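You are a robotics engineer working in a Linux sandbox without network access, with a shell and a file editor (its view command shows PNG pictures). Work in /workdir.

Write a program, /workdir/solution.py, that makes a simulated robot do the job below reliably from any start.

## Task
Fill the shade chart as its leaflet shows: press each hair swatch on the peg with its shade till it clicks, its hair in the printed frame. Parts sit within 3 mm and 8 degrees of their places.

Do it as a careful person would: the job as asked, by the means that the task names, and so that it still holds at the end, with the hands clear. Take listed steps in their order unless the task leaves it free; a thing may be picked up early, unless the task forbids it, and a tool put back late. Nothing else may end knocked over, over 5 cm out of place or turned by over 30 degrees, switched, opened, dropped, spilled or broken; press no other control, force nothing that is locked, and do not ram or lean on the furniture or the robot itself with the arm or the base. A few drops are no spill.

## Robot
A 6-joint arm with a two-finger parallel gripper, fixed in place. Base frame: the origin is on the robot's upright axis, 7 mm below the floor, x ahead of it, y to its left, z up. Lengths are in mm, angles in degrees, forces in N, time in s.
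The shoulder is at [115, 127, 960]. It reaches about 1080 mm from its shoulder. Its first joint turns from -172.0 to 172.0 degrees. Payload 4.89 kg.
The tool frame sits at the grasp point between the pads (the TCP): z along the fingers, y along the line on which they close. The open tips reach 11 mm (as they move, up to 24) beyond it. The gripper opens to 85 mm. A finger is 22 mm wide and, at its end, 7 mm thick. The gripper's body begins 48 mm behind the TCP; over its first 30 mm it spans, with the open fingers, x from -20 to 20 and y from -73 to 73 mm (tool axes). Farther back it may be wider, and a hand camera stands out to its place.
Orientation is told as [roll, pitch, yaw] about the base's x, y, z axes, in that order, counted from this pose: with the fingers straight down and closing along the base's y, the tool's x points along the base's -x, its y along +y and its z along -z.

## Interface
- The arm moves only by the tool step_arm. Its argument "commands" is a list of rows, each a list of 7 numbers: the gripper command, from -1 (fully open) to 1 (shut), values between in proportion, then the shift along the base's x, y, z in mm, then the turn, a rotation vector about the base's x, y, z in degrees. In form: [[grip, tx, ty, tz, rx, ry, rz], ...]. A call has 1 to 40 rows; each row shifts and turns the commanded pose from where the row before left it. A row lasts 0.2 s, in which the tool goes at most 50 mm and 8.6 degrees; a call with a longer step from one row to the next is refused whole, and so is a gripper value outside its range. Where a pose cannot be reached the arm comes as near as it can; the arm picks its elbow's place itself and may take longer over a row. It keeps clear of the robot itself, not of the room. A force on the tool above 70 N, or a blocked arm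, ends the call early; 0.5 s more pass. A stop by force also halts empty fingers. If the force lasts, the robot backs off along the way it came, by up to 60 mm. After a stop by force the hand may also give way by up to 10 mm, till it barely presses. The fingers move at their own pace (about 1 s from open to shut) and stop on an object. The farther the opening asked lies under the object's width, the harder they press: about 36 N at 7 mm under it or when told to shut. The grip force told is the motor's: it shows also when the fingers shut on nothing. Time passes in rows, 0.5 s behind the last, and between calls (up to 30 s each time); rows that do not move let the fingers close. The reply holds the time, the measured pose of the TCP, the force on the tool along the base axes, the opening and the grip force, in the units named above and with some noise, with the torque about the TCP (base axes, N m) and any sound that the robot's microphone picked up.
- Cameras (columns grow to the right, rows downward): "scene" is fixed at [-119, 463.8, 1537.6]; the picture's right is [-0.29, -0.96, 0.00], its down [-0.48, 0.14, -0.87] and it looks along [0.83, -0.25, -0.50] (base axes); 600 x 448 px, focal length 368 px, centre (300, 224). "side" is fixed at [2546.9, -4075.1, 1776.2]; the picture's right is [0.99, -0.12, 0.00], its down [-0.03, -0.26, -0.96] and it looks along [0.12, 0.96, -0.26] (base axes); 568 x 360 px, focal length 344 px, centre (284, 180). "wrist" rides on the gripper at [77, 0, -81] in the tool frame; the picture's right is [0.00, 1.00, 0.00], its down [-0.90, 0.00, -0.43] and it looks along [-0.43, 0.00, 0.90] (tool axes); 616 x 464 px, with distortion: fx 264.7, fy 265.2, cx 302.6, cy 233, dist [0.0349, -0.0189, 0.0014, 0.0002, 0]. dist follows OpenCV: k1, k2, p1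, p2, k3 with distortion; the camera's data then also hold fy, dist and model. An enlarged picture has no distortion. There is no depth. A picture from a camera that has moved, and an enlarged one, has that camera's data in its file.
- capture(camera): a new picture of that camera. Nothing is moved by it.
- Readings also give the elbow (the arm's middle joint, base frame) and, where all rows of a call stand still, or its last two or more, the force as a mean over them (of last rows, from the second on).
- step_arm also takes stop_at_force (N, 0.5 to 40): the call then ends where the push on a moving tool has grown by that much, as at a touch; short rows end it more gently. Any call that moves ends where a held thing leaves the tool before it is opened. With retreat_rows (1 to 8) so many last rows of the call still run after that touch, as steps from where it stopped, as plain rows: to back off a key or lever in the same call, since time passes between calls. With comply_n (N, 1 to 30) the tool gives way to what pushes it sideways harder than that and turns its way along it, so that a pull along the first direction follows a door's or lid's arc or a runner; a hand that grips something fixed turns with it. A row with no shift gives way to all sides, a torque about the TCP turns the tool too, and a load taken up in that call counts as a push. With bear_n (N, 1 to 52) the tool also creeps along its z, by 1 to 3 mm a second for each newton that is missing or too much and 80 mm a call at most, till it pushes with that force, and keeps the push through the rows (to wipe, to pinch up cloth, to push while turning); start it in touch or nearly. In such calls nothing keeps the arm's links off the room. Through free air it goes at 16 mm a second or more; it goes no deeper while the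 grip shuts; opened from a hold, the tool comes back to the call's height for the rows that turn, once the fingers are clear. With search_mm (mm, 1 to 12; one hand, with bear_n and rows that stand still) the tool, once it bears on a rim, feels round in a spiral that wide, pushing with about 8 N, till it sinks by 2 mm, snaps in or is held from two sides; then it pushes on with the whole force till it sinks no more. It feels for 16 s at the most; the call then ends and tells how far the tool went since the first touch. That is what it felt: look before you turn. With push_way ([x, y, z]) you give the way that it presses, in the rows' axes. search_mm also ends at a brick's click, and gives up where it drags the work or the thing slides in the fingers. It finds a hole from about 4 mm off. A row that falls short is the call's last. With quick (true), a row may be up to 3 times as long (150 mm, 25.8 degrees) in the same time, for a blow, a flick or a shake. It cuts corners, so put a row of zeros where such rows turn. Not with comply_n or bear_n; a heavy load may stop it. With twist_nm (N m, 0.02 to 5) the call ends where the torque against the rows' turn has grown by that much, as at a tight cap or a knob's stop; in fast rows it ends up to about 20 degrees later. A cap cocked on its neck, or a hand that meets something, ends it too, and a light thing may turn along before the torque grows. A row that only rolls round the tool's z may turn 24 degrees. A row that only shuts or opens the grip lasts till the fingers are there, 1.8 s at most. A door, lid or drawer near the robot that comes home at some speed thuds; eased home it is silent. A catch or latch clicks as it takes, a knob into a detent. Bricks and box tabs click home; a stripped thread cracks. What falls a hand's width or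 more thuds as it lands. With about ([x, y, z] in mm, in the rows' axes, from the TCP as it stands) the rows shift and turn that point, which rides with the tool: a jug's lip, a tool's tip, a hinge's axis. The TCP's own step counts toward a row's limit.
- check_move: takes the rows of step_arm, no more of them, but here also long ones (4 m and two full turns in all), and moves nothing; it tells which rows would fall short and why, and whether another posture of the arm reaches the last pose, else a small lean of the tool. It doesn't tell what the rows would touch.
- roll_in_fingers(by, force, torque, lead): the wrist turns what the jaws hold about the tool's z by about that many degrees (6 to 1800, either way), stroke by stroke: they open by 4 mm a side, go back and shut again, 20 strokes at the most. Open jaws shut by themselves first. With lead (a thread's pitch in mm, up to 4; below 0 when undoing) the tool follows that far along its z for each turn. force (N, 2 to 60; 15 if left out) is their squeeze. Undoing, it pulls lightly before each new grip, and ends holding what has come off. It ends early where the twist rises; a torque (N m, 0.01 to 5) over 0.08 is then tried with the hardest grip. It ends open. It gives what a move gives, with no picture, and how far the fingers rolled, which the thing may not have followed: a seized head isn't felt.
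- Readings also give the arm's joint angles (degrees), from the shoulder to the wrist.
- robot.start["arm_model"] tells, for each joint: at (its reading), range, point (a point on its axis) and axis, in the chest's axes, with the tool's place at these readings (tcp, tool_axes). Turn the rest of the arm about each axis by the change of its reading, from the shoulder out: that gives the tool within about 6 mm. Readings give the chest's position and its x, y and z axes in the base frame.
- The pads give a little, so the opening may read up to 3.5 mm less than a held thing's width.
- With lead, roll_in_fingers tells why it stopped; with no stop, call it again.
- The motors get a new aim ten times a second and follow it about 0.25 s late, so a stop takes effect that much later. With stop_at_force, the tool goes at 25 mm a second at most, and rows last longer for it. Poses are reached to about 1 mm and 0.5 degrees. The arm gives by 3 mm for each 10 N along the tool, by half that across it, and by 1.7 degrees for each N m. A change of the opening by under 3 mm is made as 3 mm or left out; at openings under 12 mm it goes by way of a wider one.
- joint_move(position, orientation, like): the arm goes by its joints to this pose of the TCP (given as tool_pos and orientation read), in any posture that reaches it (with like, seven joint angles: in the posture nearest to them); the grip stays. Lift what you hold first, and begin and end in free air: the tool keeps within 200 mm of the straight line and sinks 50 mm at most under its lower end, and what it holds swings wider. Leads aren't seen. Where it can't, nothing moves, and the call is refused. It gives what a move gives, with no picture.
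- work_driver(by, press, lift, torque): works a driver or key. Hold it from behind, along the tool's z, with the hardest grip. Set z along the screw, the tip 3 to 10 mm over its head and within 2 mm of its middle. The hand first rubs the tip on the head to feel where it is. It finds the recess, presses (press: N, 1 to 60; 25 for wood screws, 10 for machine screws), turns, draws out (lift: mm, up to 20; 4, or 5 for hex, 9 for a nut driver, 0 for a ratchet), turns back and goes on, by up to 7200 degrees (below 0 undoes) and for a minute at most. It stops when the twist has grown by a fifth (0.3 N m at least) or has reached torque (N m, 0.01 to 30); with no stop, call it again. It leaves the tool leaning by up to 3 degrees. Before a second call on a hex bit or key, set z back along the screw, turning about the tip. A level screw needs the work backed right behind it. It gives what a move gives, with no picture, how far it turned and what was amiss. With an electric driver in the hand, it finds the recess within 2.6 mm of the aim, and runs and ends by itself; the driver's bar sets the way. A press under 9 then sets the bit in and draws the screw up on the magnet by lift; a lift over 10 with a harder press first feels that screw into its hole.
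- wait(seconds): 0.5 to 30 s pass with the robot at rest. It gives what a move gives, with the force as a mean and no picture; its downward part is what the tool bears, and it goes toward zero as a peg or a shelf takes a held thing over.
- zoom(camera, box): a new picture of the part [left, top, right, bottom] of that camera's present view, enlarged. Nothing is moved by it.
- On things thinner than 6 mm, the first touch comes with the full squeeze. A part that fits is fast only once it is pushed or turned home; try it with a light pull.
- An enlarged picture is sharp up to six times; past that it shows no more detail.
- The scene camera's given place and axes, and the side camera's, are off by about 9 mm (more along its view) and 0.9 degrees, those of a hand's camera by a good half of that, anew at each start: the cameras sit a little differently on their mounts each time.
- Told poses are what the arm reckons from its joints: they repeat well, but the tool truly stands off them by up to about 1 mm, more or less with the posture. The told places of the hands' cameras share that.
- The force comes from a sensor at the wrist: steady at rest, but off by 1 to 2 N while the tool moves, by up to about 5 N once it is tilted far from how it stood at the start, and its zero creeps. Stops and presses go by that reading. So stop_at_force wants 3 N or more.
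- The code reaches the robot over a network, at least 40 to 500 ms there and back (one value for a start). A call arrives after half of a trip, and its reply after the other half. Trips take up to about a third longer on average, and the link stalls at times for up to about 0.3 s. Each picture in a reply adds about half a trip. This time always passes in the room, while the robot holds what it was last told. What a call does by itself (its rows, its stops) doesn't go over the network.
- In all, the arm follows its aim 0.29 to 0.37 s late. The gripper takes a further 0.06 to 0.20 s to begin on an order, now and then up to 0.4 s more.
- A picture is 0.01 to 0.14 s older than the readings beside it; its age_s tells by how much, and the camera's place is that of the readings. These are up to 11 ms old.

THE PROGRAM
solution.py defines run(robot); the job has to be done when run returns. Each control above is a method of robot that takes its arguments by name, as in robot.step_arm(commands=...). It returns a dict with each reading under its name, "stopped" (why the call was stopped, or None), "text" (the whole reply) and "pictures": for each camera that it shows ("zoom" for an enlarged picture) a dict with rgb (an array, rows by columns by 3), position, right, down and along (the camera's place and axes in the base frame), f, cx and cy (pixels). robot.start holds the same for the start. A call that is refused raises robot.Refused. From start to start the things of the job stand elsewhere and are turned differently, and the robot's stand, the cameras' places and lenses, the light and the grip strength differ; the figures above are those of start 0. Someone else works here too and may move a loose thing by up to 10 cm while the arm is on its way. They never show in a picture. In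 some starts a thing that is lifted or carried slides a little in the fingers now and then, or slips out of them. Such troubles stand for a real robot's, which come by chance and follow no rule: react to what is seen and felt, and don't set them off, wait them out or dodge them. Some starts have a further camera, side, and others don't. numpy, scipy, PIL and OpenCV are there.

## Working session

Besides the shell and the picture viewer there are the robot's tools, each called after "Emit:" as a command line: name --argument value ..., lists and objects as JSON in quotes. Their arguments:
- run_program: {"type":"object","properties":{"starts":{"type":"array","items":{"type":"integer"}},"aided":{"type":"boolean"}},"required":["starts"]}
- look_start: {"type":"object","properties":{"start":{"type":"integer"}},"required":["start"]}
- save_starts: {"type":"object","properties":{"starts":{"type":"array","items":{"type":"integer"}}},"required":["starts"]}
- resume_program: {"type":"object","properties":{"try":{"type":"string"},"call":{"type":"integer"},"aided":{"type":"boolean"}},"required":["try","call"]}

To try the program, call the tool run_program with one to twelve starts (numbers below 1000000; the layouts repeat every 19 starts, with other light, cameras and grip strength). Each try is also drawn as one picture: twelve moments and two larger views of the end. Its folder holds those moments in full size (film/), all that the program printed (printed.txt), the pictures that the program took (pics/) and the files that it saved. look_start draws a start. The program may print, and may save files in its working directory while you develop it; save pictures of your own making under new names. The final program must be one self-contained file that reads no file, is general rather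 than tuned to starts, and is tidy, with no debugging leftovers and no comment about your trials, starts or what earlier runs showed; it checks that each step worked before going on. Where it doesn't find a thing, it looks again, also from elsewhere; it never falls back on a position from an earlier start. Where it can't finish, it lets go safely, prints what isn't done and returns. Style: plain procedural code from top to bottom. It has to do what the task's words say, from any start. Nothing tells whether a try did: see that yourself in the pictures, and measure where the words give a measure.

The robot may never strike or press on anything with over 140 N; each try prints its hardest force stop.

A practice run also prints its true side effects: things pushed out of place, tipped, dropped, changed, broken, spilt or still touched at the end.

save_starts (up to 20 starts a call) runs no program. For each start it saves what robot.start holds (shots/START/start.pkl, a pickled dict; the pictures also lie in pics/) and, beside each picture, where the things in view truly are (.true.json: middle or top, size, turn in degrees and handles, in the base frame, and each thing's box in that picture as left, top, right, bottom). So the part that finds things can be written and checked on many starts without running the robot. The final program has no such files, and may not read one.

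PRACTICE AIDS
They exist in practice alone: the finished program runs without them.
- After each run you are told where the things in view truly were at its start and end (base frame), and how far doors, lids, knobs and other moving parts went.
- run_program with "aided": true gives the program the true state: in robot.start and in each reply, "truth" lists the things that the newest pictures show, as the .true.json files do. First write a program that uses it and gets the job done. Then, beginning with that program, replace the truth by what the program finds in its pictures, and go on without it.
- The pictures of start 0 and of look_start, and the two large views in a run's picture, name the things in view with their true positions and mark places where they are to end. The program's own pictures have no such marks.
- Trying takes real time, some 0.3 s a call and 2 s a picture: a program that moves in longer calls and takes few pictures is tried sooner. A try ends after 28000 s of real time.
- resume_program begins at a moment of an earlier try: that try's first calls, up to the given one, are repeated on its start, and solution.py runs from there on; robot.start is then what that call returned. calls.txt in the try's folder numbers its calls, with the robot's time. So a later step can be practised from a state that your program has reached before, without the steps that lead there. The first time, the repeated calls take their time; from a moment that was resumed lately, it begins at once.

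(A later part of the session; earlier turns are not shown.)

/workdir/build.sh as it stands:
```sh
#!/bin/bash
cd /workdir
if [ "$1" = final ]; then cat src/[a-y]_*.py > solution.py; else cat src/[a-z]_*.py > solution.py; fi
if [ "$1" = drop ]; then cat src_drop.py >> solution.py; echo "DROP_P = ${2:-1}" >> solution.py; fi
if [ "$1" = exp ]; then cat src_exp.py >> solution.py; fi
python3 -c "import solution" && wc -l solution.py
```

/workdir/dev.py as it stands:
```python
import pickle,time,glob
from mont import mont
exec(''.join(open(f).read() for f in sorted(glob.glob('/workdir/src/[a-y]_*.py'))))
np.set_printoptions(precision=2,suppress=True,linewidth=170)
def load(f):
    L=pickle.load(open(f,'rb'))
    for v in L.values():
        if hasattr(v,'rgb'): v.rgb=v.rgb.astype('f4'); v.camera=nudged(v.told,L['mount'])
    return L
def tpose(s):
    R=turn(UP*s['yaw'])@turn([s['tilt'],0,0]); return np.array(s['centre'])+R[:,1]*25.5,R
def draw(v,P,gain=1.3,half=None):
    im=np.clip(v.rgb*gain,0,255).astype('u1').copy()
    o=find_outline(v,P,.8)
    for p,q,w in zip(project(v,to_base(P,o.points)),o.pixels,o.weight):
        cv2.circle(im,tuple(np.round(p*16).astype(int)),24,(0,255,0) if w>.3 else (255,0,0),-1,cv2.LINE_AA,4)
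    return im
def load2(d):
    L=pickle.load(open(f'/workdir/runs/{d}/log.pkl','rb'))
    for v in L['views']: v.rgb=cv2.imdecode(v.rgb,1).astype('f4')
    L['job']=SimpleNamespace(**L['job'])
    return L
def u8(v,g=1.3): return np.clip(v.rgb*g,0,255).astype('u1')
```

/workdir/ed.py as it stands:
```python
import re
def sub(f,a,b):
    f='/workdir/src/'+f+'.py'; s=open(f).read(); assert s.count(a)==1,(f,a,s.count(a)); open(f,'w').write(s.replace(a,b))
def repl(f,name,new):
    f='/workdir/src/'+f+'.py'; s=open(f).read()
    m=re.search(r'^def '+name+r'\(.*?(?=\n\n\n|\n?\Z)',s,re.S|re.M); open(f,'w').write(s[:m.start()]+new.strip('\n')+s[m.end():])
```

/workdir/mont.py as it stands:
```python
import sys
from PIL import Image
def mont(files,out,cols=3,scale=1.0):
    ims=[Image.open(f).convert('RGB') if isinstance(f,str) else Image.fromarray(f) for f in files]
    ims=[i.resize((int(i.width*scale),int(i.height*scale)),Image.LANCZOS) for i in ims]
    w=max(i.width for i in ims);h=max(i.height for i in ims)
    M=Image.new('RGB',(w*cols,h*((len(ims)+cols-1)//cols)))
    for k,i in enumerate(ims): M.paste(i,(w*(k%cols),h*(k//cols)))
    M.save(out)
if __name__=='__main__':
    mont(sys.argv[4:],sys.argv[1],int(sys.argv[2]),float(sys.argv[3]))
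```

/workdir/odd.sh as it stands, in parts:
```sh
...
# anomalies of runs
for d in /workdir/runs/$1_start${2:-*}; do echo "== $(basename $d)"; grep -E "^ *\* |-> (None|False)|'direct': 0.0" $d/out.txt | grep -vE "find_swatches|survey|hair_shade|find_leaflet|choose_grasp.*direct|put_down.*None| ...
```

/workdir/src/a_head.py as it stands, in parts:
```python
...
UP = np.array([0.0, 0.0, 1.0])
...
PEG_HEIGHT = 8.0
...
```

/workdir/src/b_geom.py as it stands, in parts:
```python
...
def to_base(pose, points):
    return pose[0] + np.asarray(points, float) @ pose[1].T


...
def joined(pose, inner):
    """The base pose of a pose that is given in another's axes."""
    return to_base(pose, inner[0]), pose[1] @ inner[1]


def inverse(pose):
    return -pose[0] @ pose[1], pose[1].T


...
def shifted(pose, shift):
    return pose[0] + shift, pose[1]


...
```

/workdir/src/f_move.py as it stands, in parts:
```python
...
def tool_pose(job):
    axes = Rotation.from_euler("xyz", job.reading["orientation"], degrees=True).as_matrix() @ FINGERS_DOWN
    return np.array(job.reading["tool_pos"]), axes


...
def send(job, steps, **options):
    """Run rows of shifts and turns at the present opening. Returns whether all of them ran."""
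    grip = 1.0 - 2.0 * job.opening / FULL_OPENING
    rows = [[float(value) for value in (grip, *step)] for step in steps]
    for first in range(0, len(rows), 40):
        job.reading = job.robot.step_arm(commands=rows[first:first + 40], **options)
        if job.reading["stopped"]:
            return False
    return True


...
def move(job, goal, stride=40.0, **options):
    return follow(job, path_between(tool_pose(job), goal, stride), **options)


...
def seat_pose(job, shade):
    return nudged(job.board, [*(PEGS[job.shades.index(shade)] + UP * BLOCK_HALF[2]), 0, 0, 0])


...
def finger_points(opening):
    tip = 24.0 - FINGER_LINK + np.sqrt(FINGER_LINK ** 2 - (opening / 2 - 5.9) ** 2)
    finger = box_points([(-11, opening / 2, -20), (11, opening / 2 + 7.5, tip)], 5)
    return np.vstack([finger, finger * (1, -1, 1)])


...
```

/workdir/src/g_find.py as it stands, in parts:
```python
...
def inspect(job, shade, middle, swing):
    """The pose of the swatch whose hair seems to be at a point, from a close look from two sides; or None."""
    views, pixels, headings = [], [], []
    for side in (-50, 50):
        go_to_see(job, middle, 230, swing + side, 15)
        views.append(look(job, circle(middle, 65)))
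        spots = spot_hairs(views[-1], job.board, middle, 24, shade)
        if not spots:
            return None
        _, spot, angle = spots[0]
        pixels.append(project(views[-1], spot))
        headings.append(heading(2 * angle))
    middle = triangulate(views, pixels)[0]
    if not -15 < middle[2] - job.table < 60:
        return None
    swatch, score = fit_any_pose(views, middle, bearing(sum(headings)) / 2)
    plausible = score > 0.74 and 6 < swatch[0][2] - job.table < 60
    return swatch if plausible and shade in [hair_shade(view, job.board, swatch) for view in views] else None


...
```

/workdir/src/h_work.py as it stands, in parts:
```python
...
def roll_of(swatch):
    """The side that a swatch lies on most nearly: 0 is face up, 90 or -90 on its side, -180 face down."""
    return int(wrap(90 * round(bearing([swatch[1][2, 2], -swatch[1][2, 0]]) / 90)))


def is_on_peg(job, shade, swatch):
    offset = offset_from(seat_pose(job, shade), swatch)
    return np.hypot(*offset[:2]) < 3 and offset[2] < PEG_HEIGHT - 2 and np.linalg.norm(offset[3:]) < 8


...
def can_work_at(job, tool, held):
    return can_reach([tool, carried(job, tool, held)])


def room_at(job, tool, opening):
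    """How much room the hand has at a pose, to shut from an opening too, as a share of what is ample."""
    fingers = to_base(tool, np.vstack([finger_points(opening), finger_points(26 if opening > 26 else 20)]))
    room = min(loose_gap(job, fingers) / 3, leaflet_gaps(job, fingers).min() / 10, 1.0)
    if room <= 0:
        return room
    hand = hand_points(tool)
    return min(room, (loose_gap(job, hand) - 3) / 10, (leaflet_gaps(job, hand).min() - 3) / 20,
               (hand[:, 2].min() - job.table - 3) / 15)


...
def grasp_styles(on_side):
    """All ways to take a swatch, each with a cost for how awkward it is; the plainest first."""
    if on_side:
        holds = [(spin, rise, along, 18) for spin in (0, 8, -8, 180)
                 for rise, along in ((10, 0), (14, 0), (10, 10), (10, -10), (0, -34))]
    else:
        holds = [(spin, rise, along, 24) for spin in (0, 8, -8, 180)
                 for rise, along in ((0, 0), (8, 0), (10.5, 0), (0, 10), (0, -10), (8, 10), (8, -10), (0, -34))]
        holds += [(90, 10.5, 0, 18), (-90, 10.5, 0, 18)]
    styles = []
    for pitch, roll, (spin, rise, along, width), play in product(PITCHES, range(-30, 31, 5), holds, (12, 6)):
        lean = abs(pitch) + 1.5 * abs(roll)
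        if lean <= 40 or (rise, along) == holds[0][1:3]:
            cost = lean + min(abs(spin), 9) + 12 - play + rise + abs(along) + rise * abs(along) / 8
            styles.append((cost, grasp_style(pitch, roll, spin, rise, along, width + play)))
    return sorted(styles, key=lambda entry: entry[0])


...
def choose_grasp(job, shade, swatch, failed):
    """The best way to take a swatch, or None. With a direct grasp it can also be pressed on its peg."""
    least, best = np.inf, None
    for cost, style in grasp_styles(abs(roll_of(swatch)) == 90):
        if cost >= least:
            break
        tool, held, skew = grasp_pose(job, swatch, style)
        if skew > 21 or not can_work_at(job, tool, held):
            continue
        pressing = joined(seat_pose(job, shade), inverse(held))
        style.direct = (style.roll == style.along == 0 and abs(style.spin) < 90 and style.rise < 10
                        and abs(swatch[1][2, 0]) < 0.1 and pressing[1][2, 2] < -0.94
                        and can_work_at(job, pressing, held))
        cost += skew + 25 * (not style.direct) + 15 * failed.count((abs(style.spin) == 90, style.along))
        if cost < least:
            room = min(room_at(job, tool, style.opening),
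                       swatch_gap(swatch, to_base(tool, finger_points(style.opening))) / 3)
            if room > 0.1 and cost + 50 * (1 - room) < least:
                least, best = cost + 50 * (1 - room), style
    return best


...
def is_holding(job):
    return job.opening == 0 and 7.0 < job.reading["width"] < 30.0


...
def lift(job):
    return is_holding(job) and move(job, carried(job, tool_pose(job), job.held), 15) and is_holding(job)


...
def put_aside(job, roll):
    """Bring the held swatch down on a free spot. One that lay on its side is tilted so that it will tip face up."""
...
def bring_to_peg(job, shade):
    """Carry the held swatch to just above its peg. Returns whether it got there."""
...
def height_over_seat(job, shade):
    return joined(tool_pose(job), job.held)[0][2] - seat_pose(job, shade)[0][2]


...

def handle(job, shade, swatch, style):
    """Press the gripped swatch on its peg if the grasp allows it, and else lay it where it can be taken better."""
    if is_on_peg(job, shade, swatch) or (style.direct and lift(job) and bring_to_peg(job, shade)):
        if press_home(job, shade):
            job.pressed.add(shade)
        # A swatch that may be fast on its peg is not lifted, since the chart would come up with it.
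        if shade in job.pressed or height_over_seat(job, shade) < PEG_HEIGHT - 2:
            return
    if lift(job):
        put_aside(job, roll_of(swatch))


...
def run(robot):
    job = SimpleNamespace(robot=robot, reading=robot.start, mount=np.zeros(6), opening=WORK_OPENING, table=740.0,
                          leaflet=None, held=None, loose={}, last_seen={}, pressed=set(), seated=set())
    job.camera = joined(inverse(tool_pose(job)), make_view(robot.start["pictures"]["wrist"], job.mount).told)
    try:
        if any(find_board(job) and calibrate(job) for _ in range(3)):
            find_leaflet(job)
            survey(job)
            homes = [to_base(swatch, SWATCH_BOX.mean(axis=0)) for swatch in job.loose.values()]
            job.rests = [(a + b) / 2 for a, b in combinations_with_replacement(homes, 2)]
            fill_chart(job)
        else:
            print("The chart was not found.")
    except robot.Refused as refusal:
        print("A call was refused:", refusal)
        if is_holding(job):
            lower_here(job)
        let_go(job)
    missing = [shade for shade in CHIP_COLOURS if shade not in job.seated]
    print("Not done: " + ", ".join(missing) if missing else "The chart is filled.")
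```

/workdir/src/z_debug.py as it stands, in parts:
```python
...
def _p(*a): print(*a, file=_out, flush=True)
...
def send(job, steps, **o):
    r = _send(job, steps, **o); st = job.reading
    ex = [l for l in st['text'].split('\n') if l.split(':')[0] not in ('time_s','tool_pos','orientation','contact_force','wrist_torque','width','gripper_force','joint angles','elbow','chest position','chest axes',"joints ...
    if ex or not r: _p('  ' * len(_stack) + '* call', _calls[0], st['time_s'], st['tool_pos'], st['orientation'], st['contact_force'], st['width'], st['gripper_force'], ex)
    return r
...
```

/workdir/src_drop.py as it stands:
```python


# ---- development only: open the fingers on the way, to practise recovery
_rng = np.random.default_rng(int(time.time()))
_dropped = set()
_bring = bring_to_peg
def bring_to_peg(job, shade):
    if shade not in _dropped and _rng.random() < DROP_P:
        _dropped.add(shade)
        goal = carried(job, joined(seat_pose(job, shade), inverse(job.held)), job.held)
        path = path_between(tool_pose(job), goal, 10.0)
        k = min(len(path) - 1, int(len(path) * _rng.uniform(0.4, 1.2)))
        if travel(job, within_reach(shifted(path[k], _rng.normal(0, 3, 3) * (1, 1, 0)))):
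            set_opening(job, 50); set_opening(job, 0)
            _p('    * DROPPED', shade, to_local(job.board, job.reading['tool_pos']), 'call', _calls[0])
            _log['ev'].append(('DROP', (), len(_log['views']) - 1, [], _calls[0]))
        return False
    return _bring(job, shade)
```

```bash
cd /workdir && for d in runs/01[57]*; do echo $d $(grep -c "heard: snap" $d/out.txt) $(grep -c "^  \* .*heard: snap" $d/out.txt); done; grep -h -B9 "^  \* .*heard: snap" runs/01[57]*/out.txt | grep -vE "lift|track|bring" | sed 's/stopped in row//; s/the commanded pose.*//' | cut -c1-230; python3 - <<'EOF'
from dev import *
L=load2('017_start0'); V=L['views']; print(V[-1].truth[:2])
EOF
```

```text
runs/015_start3 7 0
runs/017_start0 10 2
runs/017_start14 10 0
runs/017_start15 9 0
runs/017_start16 10 1
    inspect  1N [667.45 437.95 771.46] 0 -> <[688.4 464.4 772.3] y50.6 up[-0.02  0.08  1.  ]> [1.5s]
  search_for  1N -> <[688.4 464.4 772.3] y50.6 up[-0.02  0.08  1.  ]> [2.7s]
  choose_grasp  1N <[688.4 464.4 772.3] y50.6 up[-0.02  0.08  1.  ]> [] -> {'pitch': 0.0, 'roll': 0.0, 'spin': 0.0, 'rise': 0.0, 'along': 0.0, 'opening': 36.0, 'direct': 1.0} [0.0s]
    fit_level view34 <[688.4 464.4 772.3] y50.6 up[-0.02  0.08  1.  ]> -> (<[688.3 464.3 772.3] y50.7 up[-0.02  0.08  1.  ]>, 0.99) [0.0s]
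    hair_shade view34 <[725.2 352.8 761.5] y50.0 up[0. 0. 1.]> <[688.3 464.3 772.3] y50.7 up[-0.02  0.08  1.  ]> -> 1N [0.0s]
  hover_over  1N <[688.4 464.4 772.3] y50.6 up[-0.02  0.08  1.  ]> {'pitch': 0.0, 'roll': 0.0, 'spin': 0.0, 'rise': 0.0, 'along': 0.0, 'opening': 36.0, 'direct': 1.0} -> <[688.3 464.3 772.3] y50.7 up[-0.02  0.08  1.  ]> [0.0s]
  take  <[688.3 464.3 772.3] y50.7 up[-0.02  0.08  1.  ]> {'pitch': 0.0, 'roll': 0.0, 'spin': 0.0, 'rise': 0.0, 'along': 0.0, 'opening': 36.0, 'direct': 1.0} -> True [0.0s]
    * call 68 123.2 [687.0, 465.9, 789.3] [-0.2, 1.2, 51.3] [-1.4, -3.0, 1.0] 24.1 35.6 ['the tool went since the first touch: [-2.0, 1.3, -0.5]']
  press_home  1N -> True [0.0s]
  * call 70 129.9 [687.9, 466.4, 785.3] [0.2, 0.1, 50.4] [0.5, 0.0, 0.0] 32.0 0.1 ['heard: snap']
--
    hair_shade view130 <[723.1 349.6 761.5] y50.6 up[0. 0. 1.]> <[695.  314.3 776.3] y50.5 up[0.01 0.17 0.99]> -> 5V [0.0s]
  hover_over  5V <[695.2 314.3 776.3] y50.5 up[0.01 0.17 0.99]> {'pitch': 0.0, 'roll': 0.0, 'spin': 0.0, 'rise': 0.0, 'along': 0.0, 'opening': 36.0, 'direct': 1.0} -> <[695.  314.3 776.3] y50.5 up[0.01 0.17 0.99]> [0.0s]
  take  <[695.  314.3 776.3] y50.5 up[0.01 0.17 0.99]> {'pitch': 0.0, 'roll': 0.0, 'spin': 0.0, 'rise': 0.0, 'along': 0.0, 'opening': 36.0, 'direct': 1.0} -> True [0.0s]
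    check_hold  -> True [0.0s]
    * call 449 899.6 [701.9, 322.4, 787.2] [-0.1, 9.4, 50.4] [-2.1, -6.7, 9.4] 24.1 35.6 ['the tool went since the first touch: [-1.2, -2.8, 0.3]']
  press_home  5V -> True [0.0s]
  * call 451 906.4 [702.3, 322.5, 786.8] [0.1, 8.8, 50.5] [0.8, 0.2, -0.3] 32.0 0.1 ['heard: snap']
--
    inspect  BLUE [305.55 602.88 760.76] 0 -> <[305.6 636.4 760.8] y90.5 up[0.03 0.08 1.  ]> [1.5s]
  search_for  BLUE -> <[305.6 636.4 760.8] y90.5 up[0.03 0.08 1.  ]> [1.8s]
  choose_grasp  BLUE <[305.6 636.4 760.8] y90.5 up[0.03 0.08 1.  ]> [] -> {'pitch': 0.0, 'roll': 0.0, 'spin': 0.0, 'rise': 0.0, 'along': 0.0, 'opening': 36.0, 'direct': 1.0} [0.1s]
    fit_level view146 <[305.6 636.4 760.8] y90.5 up[0.03 0.08 1.  ]> -> (<[305.5 636.4 760.9] y90.4 up[0.03 0.08 1.  ]>, 0.97) [0.0s]
    hair_shade view146 <[254.5 668.5 750.8] y91.9 up[0. 0. 1.]> <[305.5 636.4 760.9] y90.4 up[0.03 0.08 1.  ]> -> BLUE [0.0s]
  hover_over  BLUE <[305.6 636.4 760.8] y90.5 up[0.03 0.08 1.  ]> {'pitch': 0.0, 'roll': 0.0, 'spin': 0.0, 'rise': 0.0, 'along': 0.0, 'opening': 36.0, 'direct': 1.0} -> <[305.5 636.4 760.9] y90.4 up[0.03 0.08 1.  ]> [0.0s]
  take  <[305.5 636.4 760.9] y90.4 up[0.03 0.08 1.  ]> {'pitch': 0.0, 'roll': 0.0, 'spin': 0.0, 'rise': 0.0, 'along': 0.0, 'opening': 36.0, 'direct': 1.0} -> True [0.0s]
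    * call 514 1112.4 [304.4, 633.9, 776.5] [0.4, 0.9, 90.2] [-6.5, -4.8, 7.6] 24.0 42.2 ['the tool went since the first touch: [-1.0, -2.8, -0.6]']
  press_home  BLUE -> True [0.0s]
  * call 516 1119.4 [304.5, 634.6, 774.5] [0.2, 0.2, 91.1] [-0.6, 0.5, 0.1] 32.1 0.0 ['heard: snap']
[{'name': 'shade chart board', 'centre': [723.0, 346.0, 758.0], 'size': [270.0, 228.0, 22.0], 'yaw': -39.0, 'tilt': 0, 'foot_top_z': [747.0, 769.0]}, {'name': 'hair swatch', 'centre': [669.0, 438.0, 770.0], 'size': [24.0, 69.0, 18.0], 'yaw': -39.0, 'tilt': 0, 'foot_top_z': [761.0, 779.0]}]
```

```bash
cd /workdir && grep -n "first touch" runs/017_start15/out.txt | grep -v snap | cut -c1-200; grep -h -B12 -A4 "first touch: [^]]*\]'\]" runs/017_start15/out.txt | grep -vE "lift|track|bring|hair_shade" | sed 's/stopped in row//; s/the commanded pose.*//' | cut -c1-230; sed -n 64,72p runs/017_start0/calls.txt;  grep -h -A3 "first touch: [^]]*\]'\]" runs/01[1234]*/out.txt | cut -c1-200
```

```text
351:    * call 203 413.9 [490.0, 683.5, 784.0] [-1.3, -0.3, 79.9] [10.5, -0.1, 7.2] 24.0 43.4 ['the tool went since the first touch: [-1.2, -2.9, -0.2]']
542:    * call 368 801.0 [376.3, 595.0, 784.2] [0.1, -18.7, 82.6] [0.7, 0.7, 1.3] 24.0 43.6 ['the tool went since the first touch: [0.1, -1.3, 0.1]', 'stopped in row 10: it sank and bears again, or is
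    fit_resting view66 [491.74 728.73 754.09] 168 758.09 (0, 90, -90) -> (<[457.7 734.3 770.5] y175.5 up[-1.    0.05  0.  ]>, 0.64) [0.2s]
      fit_any_pose ['view67', 'view68'] [484.63 653.15 761.96] 81.00 -> (<[491.1 686.5 768.1] y80.3 up[-0.03  0.08  1.  ]>, 0.97) [1.5s]
    inspect  9G [485.74 652.73 768.09] 0 -> <[491.1 686.5 768.1] y80.3 up[-0.03  0.08  1.  ]> [1.6s]
  search_for  9G -> <[491.1 686.5 768.1] y80.3 up[-0.03  0.08  1.  ]> [2.6s]
  choose_grasp  9G <[491.1 686.5 768.1] y80.3 up[-0.03  0.08  1.  ]> [] -> {'pitch': 0.0, 'roll': 0.0, 'spin': 0.0, 'rise': 0.0, 'along': 0.0, 'opening': 36.0, 'direct': 1.0} [0.0s]
    fit_level view69 <[491.1 686.5 768.1] y80.3 up[-0.03  0.08  1.  ]> -> (<[490.9 686.4 768.1] y80.1 up[-0.03  0.08  1.  ]>, 0.99) [0.0s]
  hover_over  9G <[491.1 686.5 768.1] y80.3 up[-0.03  0.08  1.  ]> {'pitch': 0.0, 'roll': 0.0, 'spin': 0.0, 'rise': 0.0, 'along': 0.0, 'opening': 36.0, 'direct': 1.0} -> <[490.9 686.4 768.1] y80.1 up[-0.03  0.08  1.  ]> [0.0s]
  take  <[490.9 686.4 768.1] y80.1 up[-0.03  0.08  1.  ]> {'pitch': 0.0, 'roll': 0.0, 'spin': 0.0, 'rise': 0.0, 'along': 0.0, 'opening': 36.0, 'direct': 1.0} -> True [0.0s]
    * call 203 413.9 [490.0, 683.5, 784.0] [-1.3, -0.3, 79.9] [10.5, -0.1, 7.2] 24.0 43.4 ['the tool went since the first touch: [-1.2, -2.9, -0.2]']
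    * call 204 417.9 [490.7, 683.8, 781.7] [-0.4, 0.0, 80.9] [3.4, -7.1, 51.1] 24.0 43.4 ['heard: snap']
  press_home  9G -> True [0.0s]
    fit_level view70 <[490.6 687.4 767.1] y82.1 up[0. 0. 1.]> -> (<[488.4 684.  767.1] y80.6 up[-0.  0.  1.]>, 1.00) [0.0s]
  shows_seated  9G -> False [0.0s]
64 100.1 s zoom
65 101.5 s step_arm
66 104.2 s step_arm
67 105.7 s step_arm
68 123.2 s step_arm
69 127.1 s step_arm
70 129.9 s step_arm
71 132.3 s step_arm
72 134.2 s step_arm
    * call 82 116.9 [649.1, 410.8, 813.0] [0.2, 1.5, 46.9] [-0.1, 1.2, 7.9] 0.0 29.3 ['the tool went since the first touch: [1.5, -3.3, -0.5]']
  press_on  6C -> False [0.1s]
    fit_resting view38 [637.1  374.8  756.83] 100 762.83 -> (<[636.1 410.1 772.1] y94.3 up[-0.    0.03  1.  ]>, 0.57) [0.1s]
    fit_resting view39 [638.59 376.3  767.56] 94.29 762.83 -> (<[636.1 410.2 772.1] y93.5 up[-0.    0.04  1.  ]>, 0.67) [0.1s]
--
    * call 184 324.2 [242.9, 727.3, 797.2] [2.7, 4.2, 98.2] [0.8, -1.5, 8.0] 23.9 44.6 ['the tool went since the first touch: [-1.9, -1.0, -1.0]']
  press_on  7R -> False [0.1s]
    choose_rest  7R -> <[219.5 590.2 743.7] y-167.9 up[0.   0.03 1.  ]> [0.2s]
    * call 186 329.8 [219.7, 590.9, 785.5] [0.0, 0.0, -168.1] [0.3, 0.8, -0.7] 23.9 44.8 ["stopped in row 6: the force on the tool changed by as much as was asked; the commanded pose now lies on the r
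--
    * call 236 461.8 [276.2, 729.2, 769.5] [-0.1, 2.0, 92.4] [5.3, -4.0, 10.4] 23.9 34.2 ['the tool went since the first touch: [-1.6, -5.0, -0.3]']
  press_on  7R -> True [0.2s]
    fit_level view75 <[278.2 733.2 754.3] y92.5 up[0. 0. 1.]> -> (<[277.  728.8 754.3] y92.9 up[-0.  0.  1.]>, 0.94) [0.0s]
    hair_shade view75 <[277.  728.8 754.3] y92.9 up[-0.  0.  1.]> -> 7R [0.0s]
```

```bash
cd /workdir && python3 - <<'EOF'
from ed import *
sub('f_move','''        if job.reading["stopped"]:''','''        job.clicks += "snap" in job.reading["text"] or "click" in job.reading["text"]
        if job.reading["stopped"]:''')
sub('h_work','leaflet=None, held=None,','leaflet=None, held=None, clicks=0,')
repl('h_work','press_home','''
def load_on_hand(job):
    send(job, np.zeros((4, 6)))
    return -job.reading["contact_force"][2]


def press_home(job, shade):
    """Press the held swatch down on its peg. Returns whether it clicked or else withstands a light pull."""
    clicks, free = job.clicks, load_on_hand(job)
    move(job, shifted(tool_pose(job), -UP * height_over_seat(job, shade)), 1.5, stop_at_force=4)
    _p('EXP touch', height_over_seat(job, shade), job.reading['contact_force'])
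    if height_over_seat(job, shade) > 3:
        send(job, np.zeros((10, 6)), bear_n=35, search_mm=3, push_way=[0, 0, -1])
    elif shade in ('1N', '6C', '10P', '7R'):
        move(job, shifted(tool_pose(job), UP * 5), 1.5)
        _p('EXP loose pull', load_on_hand(job) - free, height_over_seat(job, shade), {k: v for k, v in job.reading.items() if 'force' in k}, list(job.reading))
        move(job, shifted(tool_pose(job), -UP * height_over_seat(job, shade)), 1.5, stop_at_force=4)
    for force in (15, 22, 35, 50):
        if job.clicks == clicks and is_holding(job):
            send(job, np.zeros((8, 6)), bear_n=force, push_way=[0, 0, -1])
            _p('EXP bear', force, job.clicks - clicks, height_over_seat(job, shade), job.reading['contact_force'], job.reading['wrist_torque'])
    send(job, np.zeros((8, 6)), bear_n=1, push_way=[0, 0, -1])
    _p('EXP eased', height_over_seat(job, shade), job.reading['contact_force'])
    for k in range(3):
        move(job, shifted(tool_pose(job), UP * 1.5), 1.5)
        _p('EXP pull', load_on_hand(job) - free, height_over_seat(job, shade))
    move(job, shifted(tool_pose(job), -UP * 4.5), 1.5)
    return job.clicks > clicks
''')
EOF
./build.sh
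```

```text
1380 solution.py
```

Emit:
run_program --starts '[2,15]' --aided true

```text
start 2: the program ran to its end; ended at 556 s after 331 calls; force stops 0; side effects: none; picture: runs/018_start2/film.png
truly, at the start (base frame, mm): shade chart board middle [331.0, 675.0, 742.0], turned 2.0 degrees; hair swatch middle [723.0, 647.0, 740.0], turned 179.0 degrees; hair swatch middle [116.0, 807.0, 740.0], turned 27.0 degrees; hair swatch middle [331.0, 491.0, 740.0], turned -72.0 degrees; hair swatch middle [101.0, 520.0, 740.0], turned -128.0 degrees; hair swatch middle [571.0, 649.0, 740.0], turned 85.0 degrees; hair swatch middle [506.0, 500.0, 740.0], turned 56.0 degrees; hair swatch middle [76.0, 673.0, 740.0], turned -95.0 degrees; hair swatch middle [166.0, 606.0, 740.0], turned -4.0 degrees; hair swatch middle [631.0, 567.0, 740.0], turned 68.0 degrees; hair swatch middle [221.0, 478.0, 740.0], turned -19.0 degrees
truly, at the end (base frame, mm): shade chart board middle [332.0, 675.0, 742.0], turned 2.0 degrees; hair swatch middle [231.0, 708.0, 754.0], turned 2.0 degrees; hair swatch middle [281.0, 709.0, 754.0], turned 2.0 degrees; hair swatch middle [331.0, 711.0, 754.0], turned 2.0 degrees; hair swatch middle [381.0, 713.0, 754.0], turned 3.0 degrees; hair swatch middle [431.0, 715.0, 754.0], turned 3.0 degrees; hair swatch middle [235.0, 612.0, 754.0], turned 3.0 degrees; hair swatch middle [284.0, 613.0, 754.0], turned 2.0 degrees; hair swatch middle [334.0, 615.0, 754.0], turned 2.0 degrees; hair swatch middle [384.0, 617.0, 754.0], turned 2.0 degrees; hair swatch middle [434.0, 619.0, 754.0], turned 2.0 degrees; shade chart leaflet middle [395.0, 930.0, 864.0], turned 3.0 degrees
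The chart is filled.

start 15: the program ran to its end; ended at 713 s after 369 calls; force stops 0; side effects: none; picture: runs/018_start15/film.png
truly, at the start (base frame, mm): shade chart board middle [432.0, 634.0, 755.0], turned -8.0 degrees; hair swatch middle [689.0, 577.0, 753.0], turned 125.0 degrees; hair swatch middle [252.0, 738.0, 753.0], turned 92.0 degrees; hair swatch middle [502.0, 436.0, 753.0], turned -30.0 degrees; hair swatch middle [253.0, 482.0, 753.0], turned -171.0 degrees; hair swatch middle [779.0, 528.0, 753.0], turned 166.0 degrees; hair swatch middle [626.0, 632.0, 753.0], turned 161.0 degrees; hair swatch middle [201.0, 857.0, 753.0], turned 158.0 degrees; hair swatch middle [193.0, 656.0, 753.0], turned -35.0 degrees; hair swatch middle [426.0, 454.0, 753.0], turned 158.0 degrees; hair swatch middle [156.0, 514.0, 753.0], turned 154.0 degrees
truly, at the end (base frame, mm): shade chart board middle [437.0, 636.0, 755.0], turned -8.0 degrees; hair swatch middle [342.0, 685.0, 767.0], turned -8.0 degrees; hair swatch middle [392.0, 679.0, 767.0], turned -8.0 degrees; hair swatch middle [442.0, 672.0, 767.0], turned -8.0 degrees; hair swatch middle [491.0, 666.0, 767.0], turned -8.0 degrees; hair swatch middle [541.0, 659.0, 767.0], turned -8.0 degrees; hair swatch middle [330.0, 590.0, 767.0], turned -8.0 degrees; hair swatch middle [379.0, 584.0, 767.0], turned -8.0 degrees; hair swatch middle [429.0, 577.0, 767.0], turned -8.0 degrees; hair swatch middle [478.0, 570.0, 767.0], turned -8.0 degrees; hair swatch middle [528.0, 564.0, 767.0], turned -8.0 degrees; shade chart leaflet middle [483.0, 868.0, 877.0], turned -6.0 degrees
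The chart is filled.
```

```bash
cd /workdir && grep -h "EXP loose" runs/018*/out.txt | head -1; grep -hE "EXP|first touch" runs/018*/out.txt | sed -E 's/([0-9]\.[0-9])[0-9]+/\1/g; s/\{.*//; s/.*first touch/SEARCH/; s/, .stopped.*//; s/EXP //' | tr '\n' ';' | sed 's/touch /\ntouch /g'
```

```text
EXP loose pull 0.19999999999999998 4.743612001265888 {'contact_force': [0.5, -0.5, -0.3], 'mean force': [0.29, -0.38, -0.38], 'gripper_force': 43.4} ['stopped', 'text', 'time_s', 'tool_pos', 'orientation', 'contact_force', 'mean force', 'wrist_torque', 'width', 'gripper_force', 'joint angles', 'elbow', "joints allow a turn about the tool's z of", 'chest position', 'chest axes', 'pictures']

touch 8.8 [0.2, -0.7, -0.3];SEARCH: [-0.9, -1.7, -6.8]', 'heard: snap';eased 2.0 [-2.6, -4.7, 1.7];pull 4.1 1.9;pull 7.2 2.7;pull 7.2 4.6;
touch 6.0 [0.2, -0.2, 0.0];SEARCH: [-0.2, -0.3, -5.6]', 'heard: snap';eased 0.6 [-2.6, -6.8, 3.9];pull 2.7 0.6;pull 8.2 1.3;pull 8.0 3.0;
touch 1.1 [-0.7, -0.8, 2.3];loose pull 0.1 4.7 ;bear 15 0 0.8 [-2.7, -3.9, 13.9] [-0.0, 0.0, -0.0];bear 22 1 -0.0 [-6.3, -6.0, 20.8] [-0.1, 0.1, 0.0];eased -0.0 [-3.2, -1.3, 2.6];pull 2.8 -0.0;pull 4.8 -0.0;pull 7.6 1.4;
touch 5.5 [-0.3, -0.2, 0.5];SEARCH: [-0.5, -0.2, -5.7]', 'heard: snap';eased -0.2 [-3.2, -1.0, 1.6];pull 3.3 -0.2;pull 6.3 -0.2;pull 7.8 2.3;
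touch 1.8 [0.3, 0.0, 2.9];loose pull 1.0 5.5 ;bear 15 1 0.4 [-2.9, -4.5, 14.6] [0.3, 0.3, 0.0];eased 0.4 [1.6, -2.0, 2.5];pull 3.5 0.4;pull 6.6 0.4;pull 7.6 2.1;
touch 5.6 [-0.4, -0.2, 0.6];SEARCH: [0.2, -3.0, -1.1]', 'heard: snap';eased 0.4 [-0.5, -0.3, 2.7];pull 3.6 0.4;pull 6.6 0.4;pull 8.2 1.8;
touch 7.9 [-0.2, -0.1, 0.4];SEARCH: [-1.0, 0.1, -5.9]', 'heard: snap';eased 1.7 [-2.2, -2.1, 0.9];pull 5.3 1.7;pull 8.6 2.5;pull 9.1 3.9;
touch 1.3 [-0.3, -0.2, 2.4];bear 15 0 1.1 [-0.9, -2.4, 14.9] [-0.1, -0.0, 0.0];bear 22 0 1.0 [-3.6, -4.7, 21.7] [-0.1, 0.0, 0.0];bear 35 1 -0.0 [-6.7, -8.2, 34.5] [-0.2, 0.0, 0.0];eased -0.0 [0.1, -0.2, 1.6];pull 3.5 -0.0;pull 6.8 -0.0;pull 9.9 1.0;
touch 5.2 [0.2, 0.1, 0.0];SEARCH: [0.1, 0.4, -1.0]', 'heard: snap';eased -0.0 [-0.6, 2.2, -0.7];pull 3.3 -0.0;pull 5.8 -0.0;pull 9.5 1.0;
touch 4.0 [0.0, 0.1, 0.2];SEARCH: [0.0, 0.9, -1.1]', 'heard: snap';eased -1.3 [-2.9, -0.9, -0.8];pull 6.2 -1.3;pull 8.8 -0.2;pull 8.3 1.3;
touch 1.1 [0.5, -0.5, 0.3];loose pull 0.5 5.4 ;bear 15 0 1.0 [-0.7, -4.5, 15.0] [-0.1, 0.1, -0.0];bear 22 1 -0.1 [-1.5, -7.0, 23.3] [-0.1, 0.1, -0.0];eased -0.1 [0.7, -0.1, 0.3];pull 2.7 -0.1;pull 6.3 0.7;pull 6.6 2.1;
touch 0.6 [-0.3, 0.4, 2.2];bear 15 1 -0.5 [-2.5, -1.5, 12.3] [-0.0, 0.0, 0.0];eased -0.5 [-0.7, 3.7, 0.2];pull 4.1 -0.5;pull 6.1 -0.5;pull 7.4 1.8;
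touch 5.8 [0.5, -0.2, 0.1];SEARCH: [-0.4, -0.4, -1.2]', 'heard: snap';eased -0.0 [0.3, -0.5, 2.2];pull 0.4 -0.0;pull 6.1 -0.0;pull 8.9 0.9;
touch 1.0 [0.6, -0.5, 0.2];bear 15 0 0.8 [-1.3, -4.8, 15.3] [-0.0, 0.1, -0.0];bear 22 1 -0.3 [-3.7, -7.8, 22.6] [-0.1, 0.1, -0.0];eased -0.3 [-0.3, -1.4, 1.2];pull 3.1 -0.3;pull 7.1 0.1;pull 8.2 1.5;
touch 0.8 [0.5, 0.2, 1.9];loose pull -0.0 4.7 ;bear 15 1 -0.2 [-1.9, -4.6, 15.5] [-0.0, 0.1, 0.0];eased -0.2 [0.4, -0.3, 2.3];pull 1.9 -0.2;pull 5.1 -0.2;pull 6.7 1.4;
touch 1.3 [0.9, -0.1, 0.9];bear 15 0 1.1 [-0.6, -3.6, 13.8] [-0.1, 0.1, -0.0];bear 22 0 0.9 [-1.9, -6.5, 22.4] [-0.1, 0.1, -0.0];bear 35 1 -0.8 [-2.9, -9.6, 33.3] [-0.2, 0.2, 0.0];eased -0.8 [0.4, -1.0, 2.5];pull 2.8 -0.8;pull 5.7 -0.7;pull 7.7 1.1;
touch 0.9 [0.8, -0.2, 0.1];loose pull 1.1 5.0 ;bear 15 0 0.5 [-2.1, -1.5, 15.3] [-0.0, 0.2, 0.0];bear 22 0 0.5 [-3.1, -2.7, 22.3] [-0.1, 0.2, -0.0];bear 35 1 -0.8 [-4.4, -6.9, 34.8] [-0.1, 0.3, -0.0];eased -0.8 [0.1, 2.3, 2.1];pull 2.9 -0.8;pull 6.3 -0.8;pull 8.6 0.6;
touch 1.3 [0.9, -0.7, 0.5];bear 15 0 1.0 [-1.8, -4.8, 15.5] [-0.0, 0.1, 0.0];bear 22 0 0.9 [-2.7, -6.5, 22.2] [-0.0, 0.2, 0.0];bear 35 1 -0.3 [-4.8, -9.3, 34.4] [-0.2, 0.2, -0.0];eased -0.3 [0.4, -0.6, 2.7];pull 0.0 -0.3;pull 6.0 -0.3;pull 9.5 0.7;
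touch 1.0 [1.1, 0.4, 0.9];bear 15 0 0.8 [-0.6, -2.1, 14.5] [0.0, 0.1, 0.0];bear 22 0 0.7 [-0.9, -4.8, 22.6] [-0.0, 0.1, -0.0];bear 35 1 -0.5 [-5.3, -8.9, 35.9] [-0.2, 0.2, -0.0];eased -0.5 [0.7, -0.3, 2.6];pull 3.0 -0.5;pull 6.1 -0.5;pull 8.7 0.2;
touch 0.5 [1.1, -0.2, 1.2];bear 15 0 0.2 [1.0, -2.8, 14.5] [-0.0, 0.1, -0.0];bear 22 1 -0.8 [-2.8, -6.1, 22.7] [-0.0, 0.2, 0.0];eased -0.9 [0.5, -1.2, 3.0];pull 2.9 -0.9;pull 7.1 -0.8;pull 6.5 1.4;
```

```bash
cd /workdir && python3 - <<'EOF'
from ed import *
repl('h_work','load_on_hand','''
def push_down(job, force, **options):
    send(job, np.zeros((8, 6)), bear_n=force, push_way=[0, 0, -1], **options)


def load_on_hand(job):
    send(job, np.zeros((3, 6)))
    return -job.reading["contact_force"][2]
''')
repl('h_work','press_home','''
def press_home(job, shade):
    """Press the held swatch down on its peg. Returns whether it clicked, or else withstands a light pull."""
    job.clicked = False
    free_load = load_on_hand(job)
    push_down(job, 10)
    if is_holding(job) and not job.clicked and height_over_seat(job, shade) > 3.5:
        push_down(job, 38, search_mm=3)
    for force in (38, 52):
        if is_holding(job) and not job.clicked and height_over_seat(job, shade) < 5.5:
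            push_down(job, force)
    push_down(job, 1)
    if job.clicked:
        return True
    move(job, shifted(tool_pose(job), 3 * UP), 1.5)
    fast = load_on_hand(job) - free_load > 3.5
    if fast:
        push_down(job, 38)
        push_down(job, 1)
    return fast
''')
sub('f_move','''job.clicks += "snap" in job.reading["text"] or "click" in job.reading["text"]''','''job.clicked |= "snap" in job.reading["text"]''')
sub('h_work','clicks=0,','clicked=False,')
repl('h_work','handle','''
def handle(job, shade, swatch, style):
    """Press the gripped swatch on its peg if the grasp allows it, and else lay it where it can be taken better."""
    if style.direct and lift(job) and bring_to_peg(job, shade) and press_home(job, shade):
        job.pressed.add(shade)
    elif lift(job):
        put_aside(job, roll_of(swatch))
''')
sub('h_work','np.hypot(*offset[:2]) < 3 and offset[2] < PEG_HEIGHT - 2 and','np.linalg.norm(offset[:3]) < 5 and')
sub('h_work','((0, 0), (8, 0), (10.5, 0), (0, 10), (0, -10), (8, 10), (8, -10), (0, -34))]','((1.5, 0), (4.5, 0), (8, 0), (10.5, 0), (1.5, 10), (1.5, -10), (8, 10), (8, -10), (0, -34))]')
sub('h_work','''        pressing = joined(seat_pose(job, shade), inverse(held))
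        style.direct = (style.roll == style.along == 0 and abs(style.spin) < 90 and style.rise < 10
                        and abs(swatch[1][2, 0]) < 0.1 and pressing[1][2, 2] < -0.94
                        and can_work_at(job, pressing, held))
''','''        square = style.roll == style.along == 0 and abs(style.spin) < 90 and abs(swatch[1][2, 0]) < 0.1
        style.direct = square and style.rise < 10 and can_press(job, shade, held)
''')
sub('h_work','''def room_at(''','''def can_press(job, shade, held):
    """Whether a swatch that is held so can go home on its peg, the tool near upright and the fingertips clear."""
    tool = joined(seat_pose(job, shade), inverse(held))
    clearance = to_base(tool, finger_points(24))[:, 2].min() - job.board[0][2]
    return tool[1][2, 2] < -0.94 and clearance > 2.6 and can_work_at(job, tool, held)


def room_at(''')
sub('g_find','score > 0.74 and','score > 0.68 and')
EOF
./build.sh
```

```text
1382 solution.py
```

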